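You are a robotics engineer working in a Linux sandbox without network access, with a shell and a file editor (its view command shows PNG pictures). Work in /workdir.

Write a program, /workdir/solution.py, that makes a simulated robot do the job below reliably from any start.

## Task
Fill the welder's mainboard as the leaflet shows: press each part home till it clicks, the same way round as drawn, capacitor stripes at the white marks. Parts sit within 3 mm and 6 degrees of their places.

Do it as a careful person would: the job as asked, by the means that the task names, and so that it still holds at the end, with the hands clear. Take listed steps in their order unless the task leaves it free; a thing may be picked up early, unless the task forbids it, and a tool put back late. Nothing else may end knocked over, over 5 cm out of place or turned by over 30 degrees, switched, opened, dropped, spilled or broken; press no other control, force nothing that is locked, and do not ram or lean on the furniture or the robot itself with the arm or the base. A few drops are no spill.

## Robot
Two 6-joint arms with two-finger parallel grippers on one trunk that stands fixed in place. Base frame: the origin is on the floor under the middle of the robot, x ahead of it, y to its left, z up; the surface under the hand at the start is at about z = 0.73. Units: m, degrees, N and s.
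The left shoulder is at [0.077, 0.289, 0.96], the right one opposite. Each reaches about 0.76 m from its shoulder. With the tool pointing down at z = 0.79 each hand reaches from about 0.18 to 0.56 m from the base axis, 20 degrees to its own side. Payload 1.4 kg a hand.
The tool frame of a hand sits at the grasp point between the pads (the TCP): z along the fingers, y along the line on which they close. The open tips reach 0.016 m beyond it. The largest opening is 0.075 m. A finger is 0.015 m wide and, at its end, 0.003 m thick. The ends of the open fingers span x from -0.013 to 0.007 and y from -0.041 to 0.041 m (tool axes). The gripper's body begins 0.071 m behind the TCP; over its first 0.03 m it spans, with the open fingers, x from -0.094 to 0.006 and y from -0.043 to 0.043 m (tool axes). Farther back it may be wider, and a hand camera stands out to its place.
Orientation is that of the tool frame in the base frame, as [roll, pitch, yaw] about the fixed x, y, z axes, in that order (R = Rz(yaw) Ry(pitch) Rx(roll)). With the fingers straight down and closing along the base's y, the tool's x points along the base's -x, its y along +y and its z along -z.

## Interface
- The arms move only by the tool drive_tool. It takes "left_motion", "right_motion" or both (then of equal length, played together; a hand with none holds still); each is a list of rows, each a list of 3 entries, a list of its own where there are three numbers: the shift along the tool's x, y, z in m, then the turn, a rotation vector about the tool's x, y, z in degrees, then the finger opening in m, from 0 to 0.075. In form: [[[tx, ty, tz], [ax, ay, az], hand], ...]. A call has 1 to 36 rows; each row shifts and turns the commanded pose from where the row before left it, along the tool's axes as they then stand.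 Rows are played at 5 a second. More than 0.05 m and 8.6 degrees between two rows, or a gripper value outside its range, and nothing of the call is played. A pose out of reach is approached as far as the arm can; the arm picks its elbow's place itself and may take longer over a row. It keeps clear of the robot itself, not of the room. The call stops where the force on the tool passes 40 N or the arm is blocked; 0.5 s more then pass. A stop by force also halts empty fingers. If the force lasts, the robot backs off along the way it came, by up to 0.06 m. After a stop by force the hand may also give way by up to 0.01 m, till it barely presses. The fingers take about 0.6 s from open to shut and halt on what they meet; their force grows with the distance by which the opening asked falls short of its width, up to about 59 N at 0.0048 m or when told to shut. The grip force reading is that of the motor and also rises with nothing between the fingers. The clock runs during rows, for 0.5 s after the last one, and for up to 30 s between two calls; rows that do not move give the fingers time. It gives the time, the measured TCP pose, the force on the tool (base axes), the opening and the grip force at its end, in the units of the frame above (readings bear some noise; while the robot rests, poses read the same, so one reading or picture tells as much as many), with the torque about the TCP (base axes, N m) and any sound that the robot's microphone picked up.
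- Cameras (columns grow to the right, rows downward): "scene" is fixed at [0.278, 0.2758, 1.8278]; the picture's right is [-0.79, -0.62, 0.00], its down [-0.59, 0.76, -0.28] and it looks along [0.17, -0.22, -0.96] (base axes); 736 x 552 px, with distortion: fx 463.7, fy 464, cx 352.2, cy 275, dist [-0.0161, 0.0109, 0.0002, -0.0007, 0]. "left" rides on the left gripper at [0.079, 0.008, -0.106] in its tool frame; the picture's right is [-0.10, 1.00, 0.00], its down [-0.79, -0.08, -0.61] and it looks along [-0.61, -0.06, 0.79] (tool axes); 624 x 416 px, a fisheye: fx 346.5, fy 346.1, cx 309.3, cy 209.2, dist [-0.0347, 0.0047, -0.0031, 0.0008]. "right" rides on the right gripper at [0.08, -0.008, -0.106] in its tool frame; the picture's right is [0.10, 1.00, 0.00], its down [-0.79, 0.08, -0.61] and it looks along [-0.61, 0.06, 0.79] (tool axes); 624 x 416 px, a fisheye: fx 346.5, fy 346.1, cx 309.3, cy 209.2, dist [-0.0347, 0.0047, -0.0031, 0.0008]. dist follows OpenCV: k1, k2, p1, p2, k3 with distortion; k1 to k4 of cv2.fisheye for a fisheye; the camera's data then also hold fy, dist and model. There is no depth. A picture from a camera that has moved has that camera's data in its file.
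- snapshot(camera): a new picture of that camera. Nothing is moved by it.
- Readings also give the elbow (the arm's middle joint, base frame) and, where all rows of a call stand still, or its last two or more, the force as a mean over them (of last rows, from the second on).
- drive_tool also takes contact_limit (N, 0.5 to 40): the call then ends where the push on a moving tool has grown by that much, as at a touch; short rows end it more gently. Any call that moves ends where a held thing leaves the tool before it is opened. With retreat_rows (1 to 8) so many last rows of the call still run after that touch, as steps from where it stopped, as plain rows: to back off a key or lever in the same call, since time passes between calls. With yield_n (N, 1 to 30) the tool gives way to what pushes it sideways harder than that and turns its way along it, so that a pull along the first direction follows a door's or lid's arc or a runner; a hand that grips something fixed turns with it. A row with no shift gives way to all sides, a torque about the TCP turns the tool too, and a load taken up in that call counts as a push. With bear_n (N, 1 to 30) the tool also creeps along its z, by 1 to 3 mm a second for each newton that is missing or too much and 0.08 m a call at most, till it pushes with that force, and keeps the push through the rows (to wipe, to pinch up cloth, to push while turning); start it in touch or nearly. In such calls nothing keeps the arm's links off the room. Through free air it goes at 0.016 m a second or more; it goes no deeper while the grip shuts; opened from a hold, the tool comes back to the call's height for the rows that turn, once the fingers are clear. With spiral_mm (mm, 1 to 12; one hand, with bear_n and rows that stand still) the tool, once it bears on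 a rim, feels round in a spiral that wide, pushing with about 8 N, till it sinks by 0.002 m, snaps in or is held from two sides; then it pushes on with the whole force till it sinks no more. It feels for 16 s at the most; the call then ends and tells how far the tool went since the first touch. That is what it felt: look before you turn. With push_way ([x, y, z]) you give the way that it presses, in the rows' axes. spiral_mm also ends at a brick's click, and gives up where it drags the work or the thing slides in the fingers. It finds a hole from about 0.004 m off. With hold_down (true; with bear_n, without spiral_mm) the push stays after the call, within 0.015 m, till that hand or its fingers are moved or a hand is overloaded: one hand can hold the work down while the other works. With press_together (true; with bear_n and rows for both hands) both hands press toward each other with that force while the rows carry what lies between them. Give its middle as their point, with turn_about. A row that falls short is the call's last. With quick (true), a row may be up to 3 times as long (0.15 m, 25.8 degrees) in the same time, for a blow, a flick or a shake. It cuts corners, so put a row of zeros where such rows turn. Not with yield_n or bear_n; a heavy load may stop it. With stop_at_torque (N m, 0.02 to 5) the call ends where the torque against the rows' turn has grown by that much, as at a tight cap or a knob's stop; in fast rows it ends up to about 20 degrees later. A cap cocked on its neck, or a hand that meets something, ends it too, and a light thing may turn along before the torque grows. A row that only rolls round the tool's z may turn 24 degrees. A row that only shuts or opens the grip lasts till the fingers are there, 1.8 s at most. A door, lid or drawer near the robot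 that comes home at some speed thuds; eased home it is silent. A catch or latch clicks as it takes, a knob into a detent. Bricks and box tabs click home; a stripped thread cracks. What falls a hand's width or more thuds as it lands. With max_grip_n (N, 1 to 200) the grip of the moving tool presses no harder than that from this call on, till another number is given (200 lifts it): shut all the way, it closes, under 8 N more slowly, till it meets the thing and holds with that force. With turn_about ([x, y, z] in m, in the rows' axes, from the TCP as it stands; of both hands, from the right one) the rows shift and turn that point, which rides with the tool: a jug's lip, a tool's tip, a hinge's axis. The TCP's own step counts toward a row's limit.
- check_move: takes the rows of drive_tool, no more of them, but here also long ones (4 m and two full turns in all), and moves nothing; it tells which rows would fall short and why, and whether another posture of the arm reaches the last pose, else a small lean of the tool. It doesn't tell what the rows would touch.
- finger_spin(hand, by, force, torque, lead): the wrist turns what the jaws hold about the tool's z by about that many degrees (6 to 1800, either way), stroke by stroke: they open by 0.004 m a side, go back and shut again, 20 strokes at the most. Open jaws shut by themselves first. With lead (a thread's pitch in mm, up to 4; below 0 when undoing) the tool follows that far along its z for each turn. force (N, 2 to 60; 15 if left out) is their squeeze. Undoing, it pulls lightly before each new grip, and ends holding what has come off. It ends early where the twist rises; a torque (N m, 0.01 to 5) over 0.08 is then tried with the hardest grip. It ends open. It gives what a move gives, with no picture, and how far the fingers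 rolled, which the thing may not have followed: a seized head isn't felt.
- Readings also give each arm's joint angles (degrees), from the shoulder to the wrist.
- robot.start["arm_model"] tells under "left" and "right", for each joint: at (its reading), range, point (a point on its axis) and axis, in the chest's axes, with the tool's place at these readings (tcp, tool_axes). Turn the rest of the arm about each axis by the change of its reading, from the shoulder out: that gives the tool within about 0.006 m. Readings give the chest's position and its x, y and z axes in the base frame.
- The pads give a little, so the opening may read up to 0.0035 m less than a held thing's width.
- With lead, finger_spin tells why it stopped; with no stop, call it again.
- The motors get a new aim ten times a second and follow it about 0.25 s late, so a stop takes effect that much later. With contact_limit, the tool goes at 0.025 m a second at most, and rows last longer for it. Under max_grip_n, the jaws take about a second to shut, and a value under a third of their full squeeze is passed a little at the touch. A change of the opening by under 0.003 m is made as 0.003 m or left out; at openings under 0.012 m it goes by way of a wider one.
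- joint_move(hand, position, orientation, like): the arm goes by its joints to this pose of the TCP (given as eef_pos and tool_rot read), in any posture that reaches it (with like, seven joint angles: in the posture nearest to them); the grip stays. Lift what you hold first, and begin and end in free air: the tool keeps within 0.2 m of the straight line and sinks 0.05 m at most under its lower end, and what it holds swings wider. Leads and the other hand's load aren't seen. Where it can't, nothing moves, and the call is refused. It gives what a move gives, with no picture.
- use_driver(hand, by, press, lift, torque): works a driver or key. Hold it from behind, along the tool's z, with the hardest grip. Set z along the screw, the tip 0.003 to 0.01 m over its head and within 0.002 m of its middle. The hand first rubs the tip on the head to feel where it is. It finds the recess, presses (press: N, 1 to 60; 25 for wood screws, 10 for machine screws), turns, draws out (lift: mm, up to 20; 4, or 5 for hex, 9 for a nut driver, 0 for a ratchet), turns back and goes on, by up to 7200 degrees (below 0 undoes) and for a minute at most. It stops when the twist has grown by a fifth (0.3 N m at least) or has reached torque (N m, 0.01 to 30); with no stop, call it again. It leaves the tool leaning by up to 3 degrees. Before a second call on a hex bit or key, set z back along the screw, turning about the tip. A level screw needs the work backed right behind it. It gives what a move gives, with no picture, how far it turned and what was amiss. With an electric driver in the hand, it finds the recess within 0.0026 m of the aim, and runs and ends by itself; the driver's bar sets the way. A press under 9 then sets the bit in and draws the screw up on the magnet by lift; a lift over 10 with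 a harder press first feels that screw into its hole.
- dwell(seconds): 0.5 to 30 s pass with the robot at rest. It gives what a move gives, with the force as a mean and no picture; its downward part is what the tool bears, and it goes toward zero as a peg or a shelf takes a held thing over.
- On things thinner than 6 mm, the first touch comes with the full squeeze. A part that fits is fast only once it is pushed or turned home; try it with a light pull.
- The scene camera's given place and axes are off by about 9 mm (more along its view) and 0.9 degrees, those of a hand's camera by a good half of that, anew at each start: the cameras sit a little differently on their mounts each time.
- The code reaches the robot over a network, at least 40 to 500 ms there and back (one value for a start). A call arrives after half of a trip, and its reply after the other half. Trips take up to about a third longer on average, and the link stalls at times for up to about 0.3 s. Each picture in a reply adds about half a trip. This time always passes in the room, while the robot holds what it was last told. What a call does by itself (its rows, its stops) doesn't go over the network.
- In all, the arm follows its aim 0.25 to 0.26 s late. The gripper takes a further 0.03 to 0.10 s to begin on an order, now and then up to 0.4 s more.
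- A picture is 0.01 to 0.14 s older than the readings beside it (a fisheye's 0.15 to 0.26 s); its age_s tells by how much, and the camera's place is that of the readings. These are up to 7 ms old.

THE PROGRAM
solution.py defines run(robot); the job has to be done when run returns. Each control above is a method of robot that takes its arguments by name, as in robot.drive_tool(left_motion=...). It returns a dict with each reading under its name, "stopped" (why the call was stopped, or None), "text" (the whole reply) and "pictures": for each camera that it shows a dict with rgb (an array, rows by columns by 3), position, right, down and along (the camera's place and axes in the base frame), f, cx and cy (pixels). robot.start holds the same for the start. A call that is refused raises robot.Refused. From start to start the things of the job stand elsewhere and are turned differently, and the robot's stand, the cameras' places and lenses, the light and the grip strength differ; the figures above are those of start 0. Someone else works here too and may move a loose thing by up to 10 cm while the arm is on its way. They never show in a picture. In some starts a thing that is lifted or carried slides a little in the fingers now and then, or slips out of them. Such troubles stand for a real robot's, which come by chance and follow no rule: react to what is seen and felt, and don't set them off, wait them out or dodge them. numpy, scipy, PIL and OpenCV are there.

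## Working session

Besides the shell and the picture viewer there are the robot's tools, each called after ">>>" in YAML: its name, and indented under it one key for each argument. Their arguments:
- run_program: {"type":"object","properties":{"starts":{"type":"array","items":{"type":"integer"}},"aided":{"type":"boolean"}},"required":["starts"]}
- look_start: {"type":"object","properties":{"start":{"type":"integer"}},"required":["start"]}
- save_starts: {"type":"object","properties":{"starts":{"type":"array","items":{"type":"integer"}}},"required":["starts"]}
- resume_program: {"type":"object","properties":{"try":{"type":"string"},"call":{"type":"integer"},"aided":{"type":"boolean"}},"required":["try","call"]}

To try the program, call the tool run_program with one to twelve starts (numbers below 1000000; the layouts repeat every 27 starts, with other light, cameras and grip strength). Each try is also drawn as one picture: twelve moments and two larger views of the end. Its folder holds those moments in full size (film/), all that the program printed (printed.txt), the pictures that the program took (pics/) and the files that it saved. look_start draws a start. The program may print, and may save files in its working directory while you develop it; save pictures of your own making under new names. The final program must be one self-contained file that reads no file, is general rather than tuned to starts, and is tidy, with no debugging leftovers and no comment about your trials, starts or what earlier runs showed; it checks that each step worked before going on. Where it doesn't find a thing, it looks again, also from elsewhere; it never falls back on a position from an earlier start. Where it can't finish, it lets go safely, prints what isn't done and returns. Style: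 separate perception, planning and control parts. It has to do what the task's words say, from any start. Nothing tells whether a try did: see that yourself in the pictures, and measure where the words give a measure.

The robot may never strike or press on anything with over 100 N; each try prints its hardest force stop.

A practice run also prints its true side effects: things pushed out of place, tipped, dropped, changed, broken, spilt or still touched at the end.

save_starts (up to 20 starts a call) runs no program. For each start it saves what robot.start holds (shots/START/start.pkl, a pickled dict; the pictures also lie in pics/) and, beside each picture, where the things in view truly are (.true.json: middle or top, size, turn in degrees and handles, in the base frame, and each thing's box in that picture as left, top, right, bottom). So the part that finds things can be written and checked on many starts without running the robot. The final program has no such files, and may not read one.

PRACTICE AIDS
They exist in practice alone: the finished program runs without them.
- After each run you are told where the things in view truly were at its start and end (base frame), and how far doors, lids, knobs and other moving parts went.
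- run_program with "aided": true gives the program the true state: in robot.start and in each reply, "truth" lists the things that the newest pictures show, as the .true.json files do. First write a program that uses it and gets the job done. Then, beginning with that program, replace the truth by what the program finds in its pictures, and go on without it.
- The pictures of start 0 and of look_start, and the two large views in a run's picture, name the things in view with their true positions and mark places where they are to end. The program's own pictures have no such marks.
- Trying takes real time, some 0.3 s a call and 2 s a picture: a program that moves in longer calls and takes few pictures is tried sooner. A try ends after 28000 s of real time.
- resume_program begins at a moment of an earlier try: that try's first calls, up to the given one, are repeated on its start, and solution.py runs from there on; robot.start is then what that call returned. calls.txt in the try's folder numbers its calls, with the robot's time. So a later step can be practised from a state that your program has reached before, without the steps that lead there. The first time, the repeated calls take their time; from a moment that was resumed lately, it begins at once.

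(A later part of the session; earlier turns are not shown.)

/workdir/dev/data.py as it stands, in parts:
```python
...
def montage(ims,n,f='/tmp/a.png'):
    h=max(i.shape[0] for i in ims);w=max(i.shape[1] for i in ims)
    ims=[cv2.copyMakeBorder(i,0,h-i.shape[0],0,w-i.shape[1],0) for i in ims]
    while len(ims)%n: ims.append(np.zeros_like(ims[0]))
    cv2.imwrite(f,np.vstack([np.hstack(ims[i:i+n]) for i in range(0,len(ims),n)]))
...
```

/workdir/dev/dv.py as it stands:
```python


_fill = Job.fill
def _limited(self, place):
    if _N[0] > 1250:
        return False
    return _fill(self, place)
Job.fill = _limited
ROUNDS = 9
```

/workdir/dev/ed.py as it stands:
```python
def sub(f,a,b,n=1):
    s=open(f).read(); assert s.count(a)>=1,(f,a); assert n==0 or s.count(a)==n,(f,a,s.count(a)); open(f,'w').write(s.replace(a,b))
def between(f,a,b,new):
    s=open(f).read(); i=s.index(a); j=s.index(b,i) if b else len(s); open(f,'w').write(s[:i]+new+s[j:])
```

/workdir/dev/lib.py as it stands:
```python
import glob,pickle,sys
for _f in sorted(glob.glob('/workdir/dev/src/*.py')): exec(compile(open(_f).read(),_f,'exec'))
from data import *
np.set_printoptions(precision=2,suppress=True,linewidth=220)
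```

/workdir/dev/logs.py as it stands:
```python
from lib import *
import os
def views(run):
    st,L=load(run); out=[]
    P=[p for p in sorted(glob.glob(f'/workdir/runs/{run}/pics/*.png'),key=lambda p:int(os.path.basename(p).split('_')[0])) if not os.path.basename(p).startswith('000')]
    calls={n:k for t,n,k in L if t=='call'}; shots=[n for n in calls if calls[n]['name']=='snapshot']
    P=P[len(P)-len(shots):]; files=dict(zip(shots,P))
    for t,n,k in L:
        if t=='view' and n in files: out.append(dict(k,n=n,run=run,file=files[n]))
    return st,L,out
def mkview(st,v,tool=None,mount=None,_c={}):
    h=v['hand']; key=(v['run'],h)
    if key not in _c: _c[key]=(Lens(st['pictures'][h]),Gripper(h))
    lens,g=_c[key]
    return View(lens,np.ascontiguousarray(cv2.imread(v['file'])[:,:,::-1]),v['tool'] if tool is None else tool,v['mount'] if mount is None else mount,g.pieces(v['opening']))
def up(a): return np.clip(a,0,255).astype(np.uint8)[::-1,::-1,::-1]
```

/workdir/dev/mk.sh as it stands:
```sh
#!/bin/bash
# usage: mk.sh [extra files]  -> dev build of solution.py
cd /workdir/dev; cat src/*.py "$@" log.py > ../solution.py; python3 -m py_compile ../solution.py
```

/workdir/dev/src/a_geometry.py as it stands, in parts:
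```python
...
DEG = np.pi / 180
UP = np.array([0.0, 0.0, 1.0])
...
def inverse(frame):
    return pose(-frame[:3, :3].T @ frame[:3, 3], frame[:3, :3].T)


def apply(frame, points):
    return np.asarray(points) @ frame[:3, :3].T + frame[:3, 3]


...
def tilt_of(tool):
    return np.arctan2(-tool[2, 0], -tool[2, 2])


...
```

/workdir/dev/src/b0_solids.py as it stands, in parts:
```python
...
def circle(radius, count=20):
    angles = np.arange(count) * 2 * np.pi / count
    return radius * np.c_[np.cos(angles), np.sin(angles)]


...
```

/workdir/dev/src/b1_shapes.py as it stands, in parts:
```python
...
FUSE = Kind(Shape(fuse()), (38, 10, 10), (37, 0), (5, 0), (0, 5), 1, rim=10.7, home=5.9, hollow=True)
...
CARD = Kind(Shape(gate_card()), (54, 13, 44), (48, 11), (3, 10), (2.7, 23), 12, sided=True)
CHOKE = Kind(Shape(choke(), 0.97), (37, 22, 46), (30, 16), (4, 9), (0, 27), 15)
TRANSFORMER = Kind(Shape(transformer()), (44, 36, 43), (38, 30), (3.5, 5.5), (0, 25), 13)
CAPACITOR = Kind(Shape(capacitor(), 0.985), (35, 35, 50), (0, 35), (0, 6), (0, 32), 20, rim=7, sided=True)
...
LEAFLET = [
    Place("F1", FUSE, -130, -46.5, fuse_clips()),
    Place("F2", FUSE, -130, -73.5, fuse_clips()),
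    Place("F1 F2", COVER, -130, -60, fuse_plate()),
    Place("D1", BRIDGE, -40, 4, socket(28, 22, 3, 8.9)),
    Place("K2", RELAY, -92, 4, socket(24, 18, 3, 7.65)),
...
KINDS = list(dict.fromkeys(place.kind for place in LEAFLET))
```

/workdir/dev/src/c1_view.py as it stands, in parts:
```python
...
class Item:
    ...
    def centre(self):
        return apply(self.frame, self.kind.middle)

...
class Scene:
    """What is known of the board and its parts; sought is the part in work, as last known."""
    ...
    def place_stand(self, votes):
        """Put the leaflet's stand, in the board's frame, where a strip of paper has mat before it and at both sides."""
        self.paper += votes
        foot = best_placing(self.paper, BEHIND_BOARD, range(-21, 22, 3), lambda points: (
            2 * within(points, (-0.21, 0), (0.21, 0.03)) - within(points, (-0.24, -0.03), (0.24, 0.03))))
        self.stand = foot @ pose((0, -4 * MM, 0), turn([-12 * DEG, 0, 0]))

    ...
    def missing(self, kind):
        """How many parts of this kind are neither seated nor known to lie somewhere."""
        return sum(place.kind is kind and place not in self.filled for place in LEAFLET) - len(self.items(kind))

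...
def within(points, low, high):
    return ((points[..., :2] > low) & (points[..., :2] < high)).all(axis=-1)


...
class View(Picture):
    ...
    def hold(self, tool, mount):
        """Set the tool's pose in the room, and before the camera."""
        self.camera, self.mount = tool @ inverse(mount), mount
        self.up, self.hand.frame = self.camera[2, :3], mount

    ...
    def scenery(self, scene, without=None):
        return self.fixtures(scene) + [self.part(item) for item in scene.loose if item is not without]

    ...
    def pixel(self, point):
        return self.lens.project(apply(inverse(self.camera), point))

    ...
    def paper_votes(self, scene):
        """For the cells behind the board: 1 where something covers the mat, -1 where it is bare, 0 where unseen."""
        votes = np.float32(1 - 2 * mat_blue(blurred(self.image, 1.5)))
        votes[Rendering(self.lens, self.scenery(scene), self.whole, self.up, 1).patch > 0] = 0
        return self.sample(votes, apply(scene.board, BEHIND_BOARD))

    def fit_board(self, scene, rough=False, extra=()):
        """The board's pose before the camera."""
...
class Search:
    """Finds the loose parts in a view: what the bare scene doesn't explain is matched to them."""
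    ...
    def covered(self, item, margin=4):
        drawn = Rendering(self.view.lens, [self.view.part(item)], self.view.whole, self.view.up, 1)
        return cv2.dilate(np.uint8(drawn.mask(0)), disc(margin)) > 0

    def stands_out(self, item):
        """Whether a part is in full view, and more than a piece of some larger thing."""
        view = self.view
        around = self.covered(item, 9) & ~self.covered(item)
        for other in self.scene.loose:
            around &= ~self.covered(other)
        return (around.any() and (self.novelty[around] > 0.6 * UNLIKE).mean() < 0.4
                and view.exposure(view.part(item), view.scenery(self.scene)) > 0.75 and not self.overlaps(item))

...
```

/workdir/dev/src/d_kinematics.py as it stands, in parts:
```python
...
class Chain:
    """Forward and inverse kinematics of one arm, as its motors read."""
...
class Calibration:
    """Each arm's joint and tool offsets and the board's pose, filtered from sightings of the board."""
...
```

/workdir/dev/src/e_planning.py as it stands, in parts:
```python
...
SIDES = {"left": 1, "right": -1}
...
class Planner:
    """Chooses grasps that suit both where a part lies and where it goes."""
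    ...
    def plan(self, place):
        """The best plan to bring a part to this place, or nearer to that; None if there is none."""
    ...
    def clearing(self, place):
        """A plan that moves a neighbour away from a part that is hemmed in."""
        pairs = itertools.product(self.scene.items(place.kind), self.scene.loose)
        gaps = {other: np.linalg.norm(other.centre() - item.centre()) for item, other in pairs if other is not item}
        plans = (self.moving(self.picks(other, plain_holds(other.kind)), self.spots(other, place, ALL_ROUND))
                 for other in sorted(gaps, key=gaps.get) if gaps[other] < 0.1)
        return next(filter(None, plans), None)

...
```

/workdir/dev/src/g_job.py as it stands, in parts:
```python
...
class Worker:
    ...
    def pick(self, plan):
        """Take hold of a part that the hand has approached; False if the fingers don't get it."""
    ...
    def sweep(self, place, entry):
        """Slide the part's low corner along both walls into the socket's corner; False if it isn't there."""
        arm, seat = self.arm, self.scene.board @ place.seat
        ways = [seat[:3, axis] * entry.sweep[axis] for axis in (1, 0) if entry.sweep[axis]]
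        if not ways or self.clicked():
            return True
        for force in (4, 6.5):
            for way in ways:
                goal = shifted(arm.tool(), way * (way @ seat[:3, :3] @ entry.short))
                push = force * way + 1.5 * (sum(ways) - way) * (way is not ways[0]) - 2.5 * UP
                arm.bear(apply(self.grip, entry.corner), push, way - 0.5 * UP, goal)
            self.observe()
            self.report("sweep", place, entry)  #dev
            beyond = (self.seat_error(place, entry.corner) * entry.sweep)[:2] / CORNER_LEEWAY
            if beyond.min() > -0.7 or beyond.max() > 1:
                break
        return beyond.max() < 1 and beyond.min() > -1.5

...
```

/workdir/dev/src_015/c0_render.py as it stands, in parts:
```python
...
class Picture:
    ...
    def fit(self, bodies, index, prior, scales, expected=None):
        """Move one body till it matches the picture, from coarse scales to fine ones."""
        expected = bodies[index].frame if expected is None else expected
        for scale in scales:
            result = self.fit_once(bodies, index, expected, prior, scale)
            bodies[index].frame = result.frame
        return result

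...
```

View /tmp/a.png

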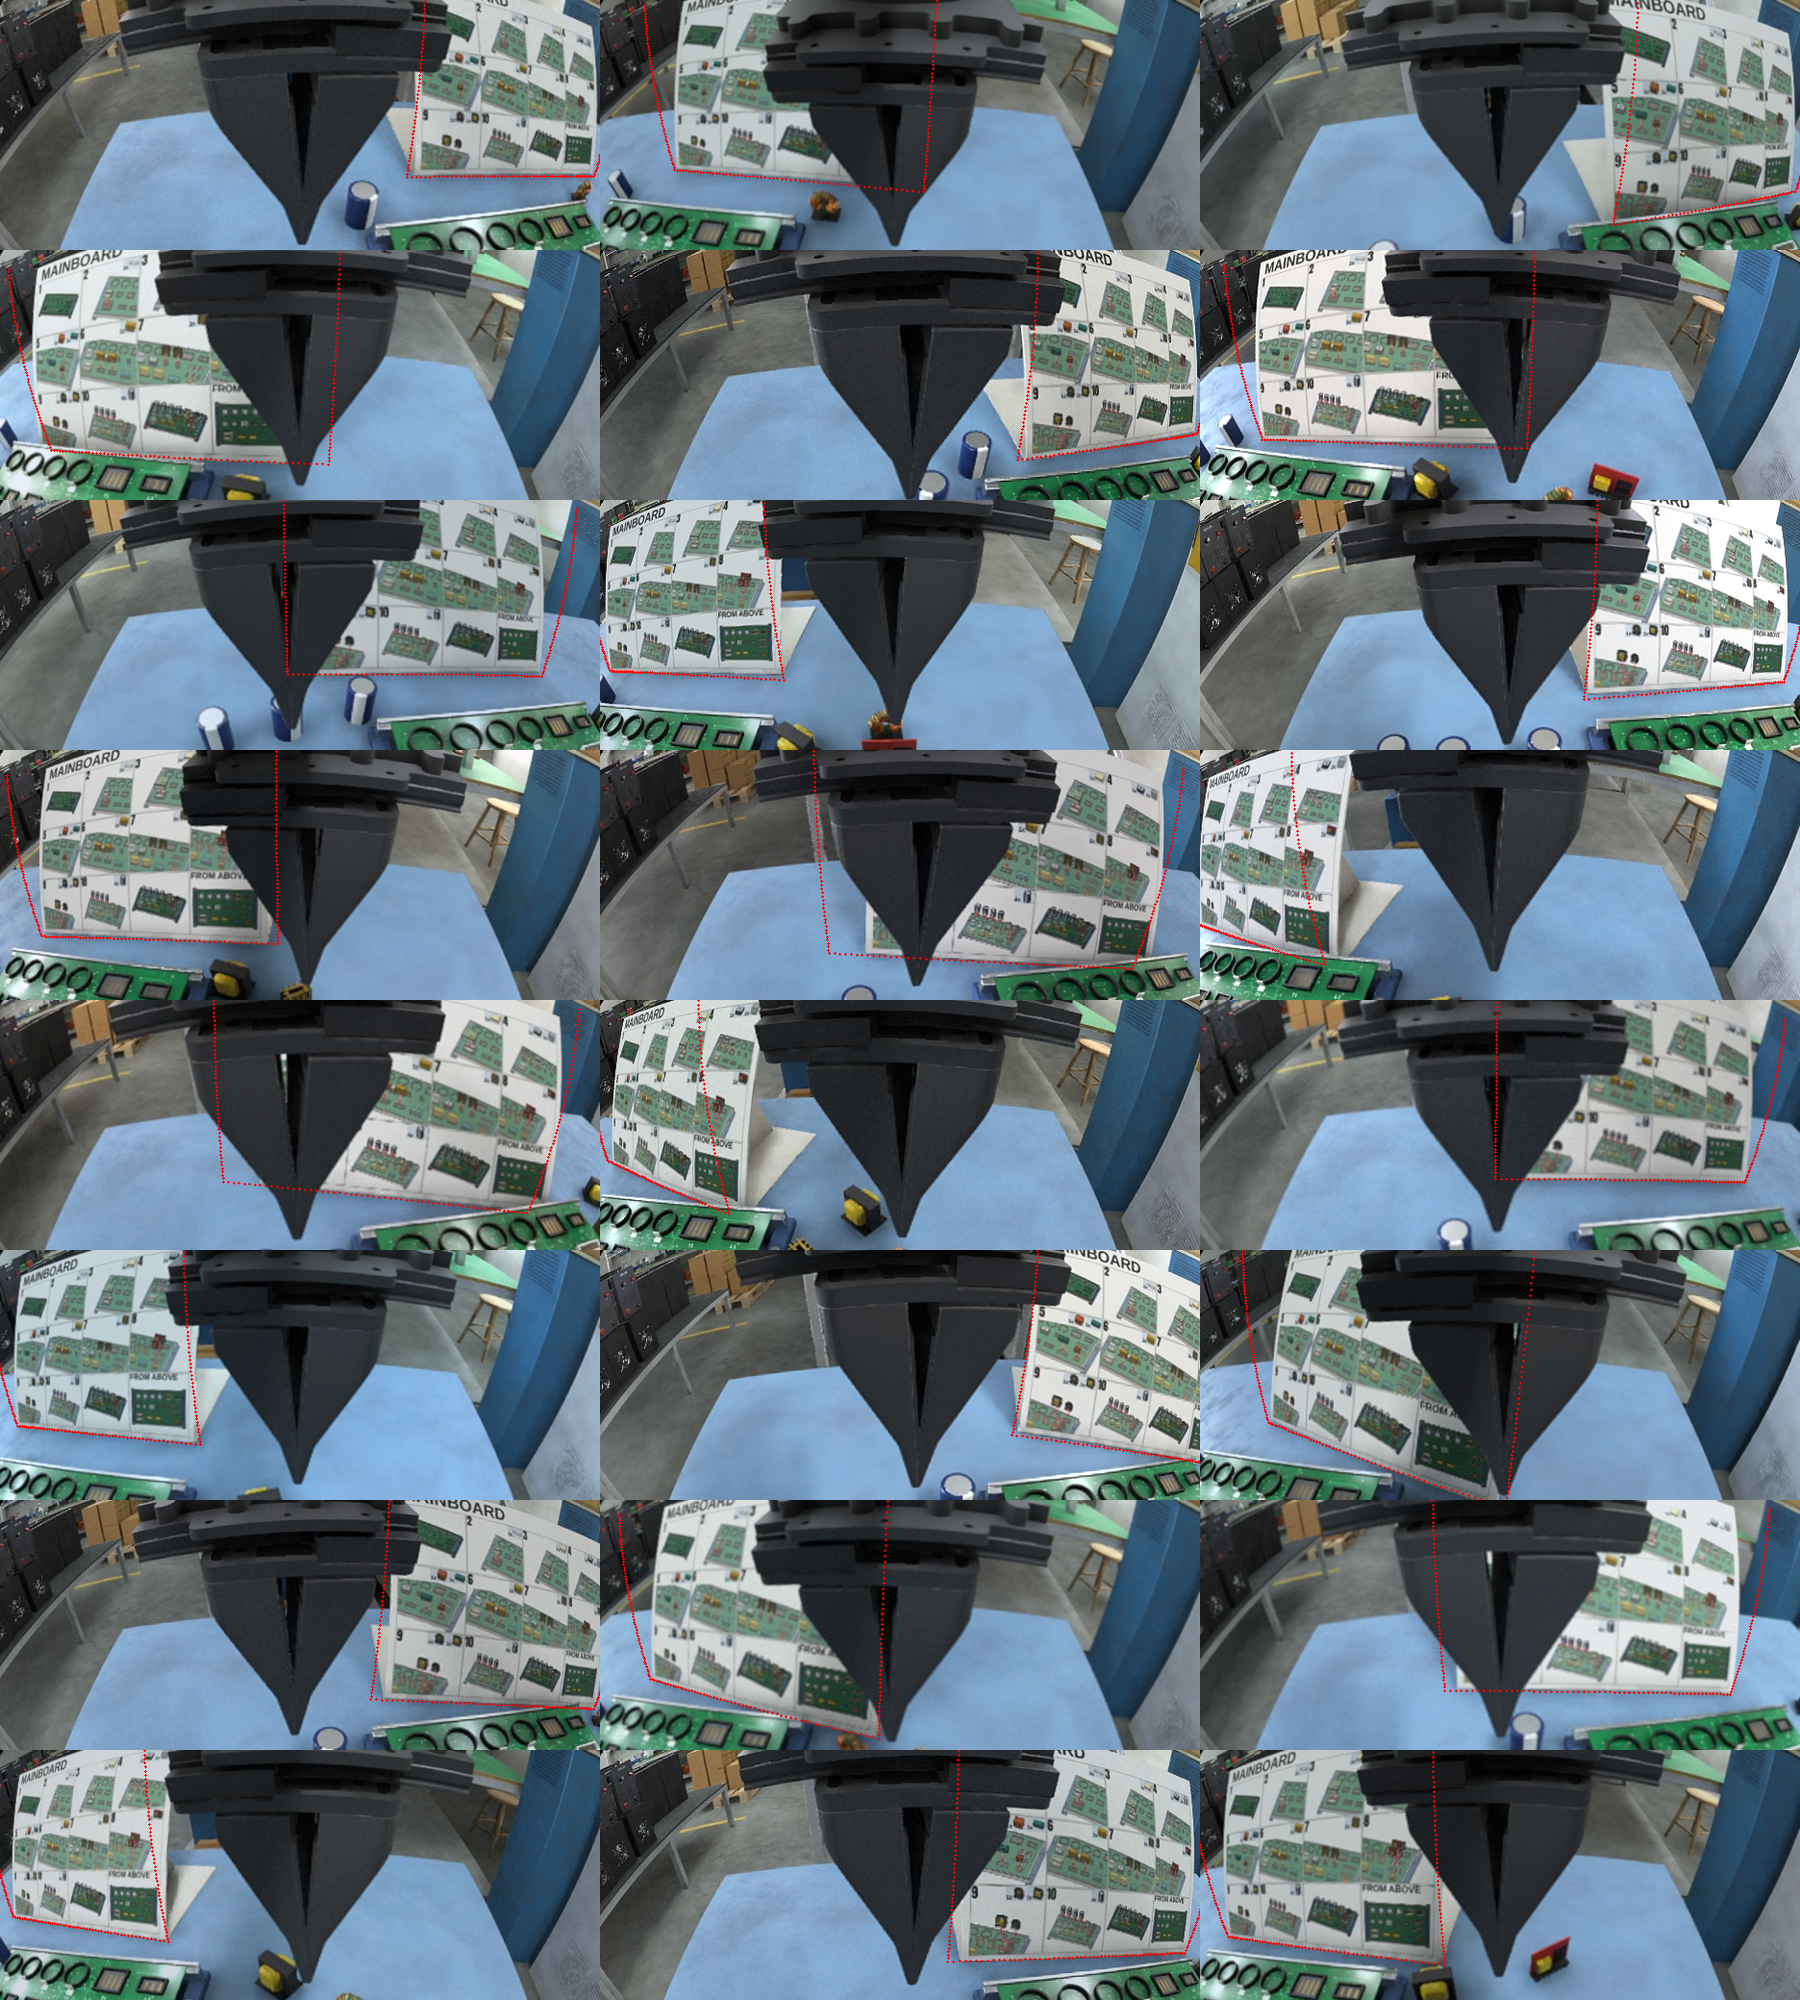

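```bash
cd /workdir/dev; export OMP_NUM_THREADS=1; python3 - <<'E'
from ed import *
f='src/g_job.py'
sub(f,'for force in (4, 6.5):','for force, down in ((4.5, 3.3), (7, 4.3)):')
sub(f,'(way is not ways[0]) - 2.5 * UP','(way is not ways[0]) - down * UP')
sub(f,'beyond.min() > -0.7 or','beyond.min() > -0.5 or')
f='src/b1_shapes.py'
sub(f,'(30, 16), (4, 9)','(30, 16), (5.2, 9)')
sub(f,'(38, 30), (3.5, 5.5)','(38, 30), (4.2, 5.5)')
E
./mk.sh dv.py
cat > pl7.py <<'E'
from logs import *
import time
for run in sys.argv[1:]:
    st,L,V=views(run)
    lay=[(n,k) for t,n,k in L if t=='layout'][0]; sc=Scene(); sc.board=lay[1]['board']
    for v in V:
        if v['n']>lay[0]: break
        w=mkview(st,v); fit=w.fit_board(sc,rough=True)
        if fit.likeness<.5: continue
        w.hold(sc.board@inverse(fit.frame)@w.mount,w.mount); sc.place_stand(w.paper_votes(sc))
        if V.index(v)%6>1: Search(w,sc).run()
    miss={k.name:sc.missing(k) for k in KINDS if sc.missing(k)}
    pl=Planner(Calibration({h:Chain(st,h) for h in SIDES}),sc); out=[]
    for place in LEAFLET:
        for _ in range(4):
            p=pl.plan(place) or pl.clearing(place)
            if p is None: out.append(place.label+':NONE'); break
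            if p.place is None:
                out.append(f'{place.label}:det{p.cost:.0f}'); p.pick.item.frame=p.spot; continue
            if p.cost>5: out.append(f'{place.label}:{p.pick.hand[0]}{tilt_of(p.pick.grasp.tool)/DEG:.0f}/{p.cost:.0f}')
            sc.loose.remove(p.pick.item); sc.filled.append(place); break
    print(run,miss,*out,flush=True)
E
(python3 pl7.py 016_start{0,1,2,3,4,6} 015_start{5,7} > /tmp/p1.txt 2>&1 &  python3 pl7.py 015_start{9,10,11,12,13,14,15,16} > /tmp/p2.txt 2>&1; wait); cat /tmp/p1.txt /tmp/p2.txt
```

```text
Traceback (most recent call last):
  File "/workdir/dev/pl7.py", line 11, in <module>
    if V.index(v)%6>1: Search(w,sc).run()
       ~~~~~~~^^^
ValueError: The truth value of an array with more than one element is ambiguous. Use a.any() or a.all()
Traceback (most recent call last):
  File "/workdir/dev/pl7.py", line 11, in <module>
    if V.index(v)%6>1: Search(w,sc).run()
       ~~~~~~~^^^
ValueError: The truth value of an array with more than one element is ambiguous. Use a.any() or a.all()
```

```bash
cd /workdir/dev; export OMP_NUM_THREADS=1; sed -i 's/    for v in V:/    for i,v in enumerate(V):/; s/V.index(v)%6/i%6/' pl7.py
(python3 pl7.py 016_start{0,1,2,3,4,6} 015_start{5,7} > /tmp/p1.txt 2>&1 &  python3 pl7.py 015_start{9,10,11,12,13,14,15,16} > /tmp/p2.txt 2>&1; wait); cat /tmp/p1.txt /tmp/p2.txt
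```

```text
016_start0 {} F2:l10/8 L1:r35/5
016_start1 {} C6:det0 Q2:r25/6 T1:r35/6
016_start2 {} F2:l-5/9 K2:det4 K1:det9 T1:det4
016_start3 {} D1:det0
016_start4 {}
016_start6 {} C6:det0
015_start5 {} T1:det5
015_start7 {} C6:det0 G2:det1
015_start9 {} K1:det12 G2:r30/7 T1:det5
015_start10 {'fuse': -1} K1:det7 C6:det0
015_start11 {} F2:det1 D1:l15/9
015_start12 {} K1:l20/6 Q2:det7 T1:det9 C4:l40/5
015_start13 {} F2:l-5/9
015_start14 {} T1:det2
015_start15 {} C5:det0 C6:det0
015_start16 {} K1:l20/6 Q2:det7
```

```bash
cd /workdir/dev; export OMP_NUM_THREADS=1; python3 - <<'E'
from logs import *
run='015_start10'
st,L,V=views(run)
lay=[(n,k) for t,n,k in L if t=='layout'][0]; sc=Scene(); sc.board=lay[1]['board']; ims=[]
for i,v in enumerate(V):
    if v['n']>lay[0]: break
    w=mkview(st,v); fit=w.fit_board(sc,rough=True)
    if fit.likeness<.5: continue
    w.hold(sc.board@inverse(fit.frame)@w.mount,w.mount); sc.place_stand(w.paper_votes(sc))
    if i%6>1:
        for it in Search(w,sc).run():
            if it.kind is FUSE:
                print(i,it.frame[:3,3].round(3),it.likeness,it.fill,it.merit); im=np.clip(w.image,0,255).astype(np.uint8).copy(); cv2.circle(im,tuple(int(a) for a in w.pixel(it.centre())),25,(255,0,0),1); ims.append(up(im))
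montage(ims,3)
E
```

```text
2 [ 0.7  -0.07  0.73] 0.73488 0.2510198348607772 2.7004404
9 [0.45 0.32 0.73] 0.94755805 0.6958131815324043 52.823917
10 [0.35 0.18 0.73] 0.95747787 0.6606400807698568 29.864748
```

View /tmp/a.png

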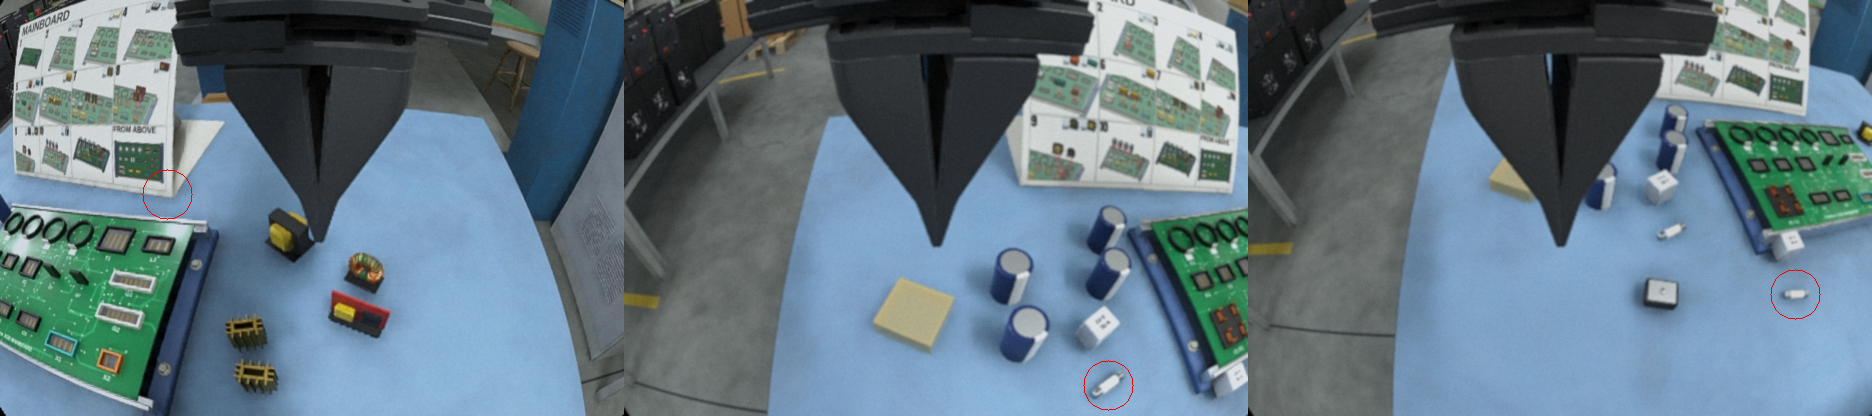

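```bash
cd /workdir/dev; export OMP_NUM_THREADS=1; python3 - <<'E'
from ed import *
f='src/c1_view.py'
sub(f,'''        """Whether a part is in full view, and more than a piece of some larger thing."""
        view = self.view
''','''        """Whether a part is in full view, and more than a piece of the leaflet or another large thing."""
        view, scene = self.view, self.scene
        if within(apply(inverse(scene.board @ scene.stand), item.centre()), (-0.26, -0.02), (0.26, 0.2)):
            return False
''')
sub(f,'''        for other in self.scene.loose:
            around &= ~self.covered(other)''','''        for other in scene.loose:
            around &= ~self.covered(other)''')
sub(f,'view.scenery(self.scene)) > 0.75 and not','view.scenery(scene)) > 0.75 and not')
E
./mk.sh dv.py; python3 pl7.py 015_start10 016_start0; cp -r src src_017
```

```text
015_start10 {} K1:det7 C6:det0
016_start0 {} F2:l10/8 L1:r35/5
```

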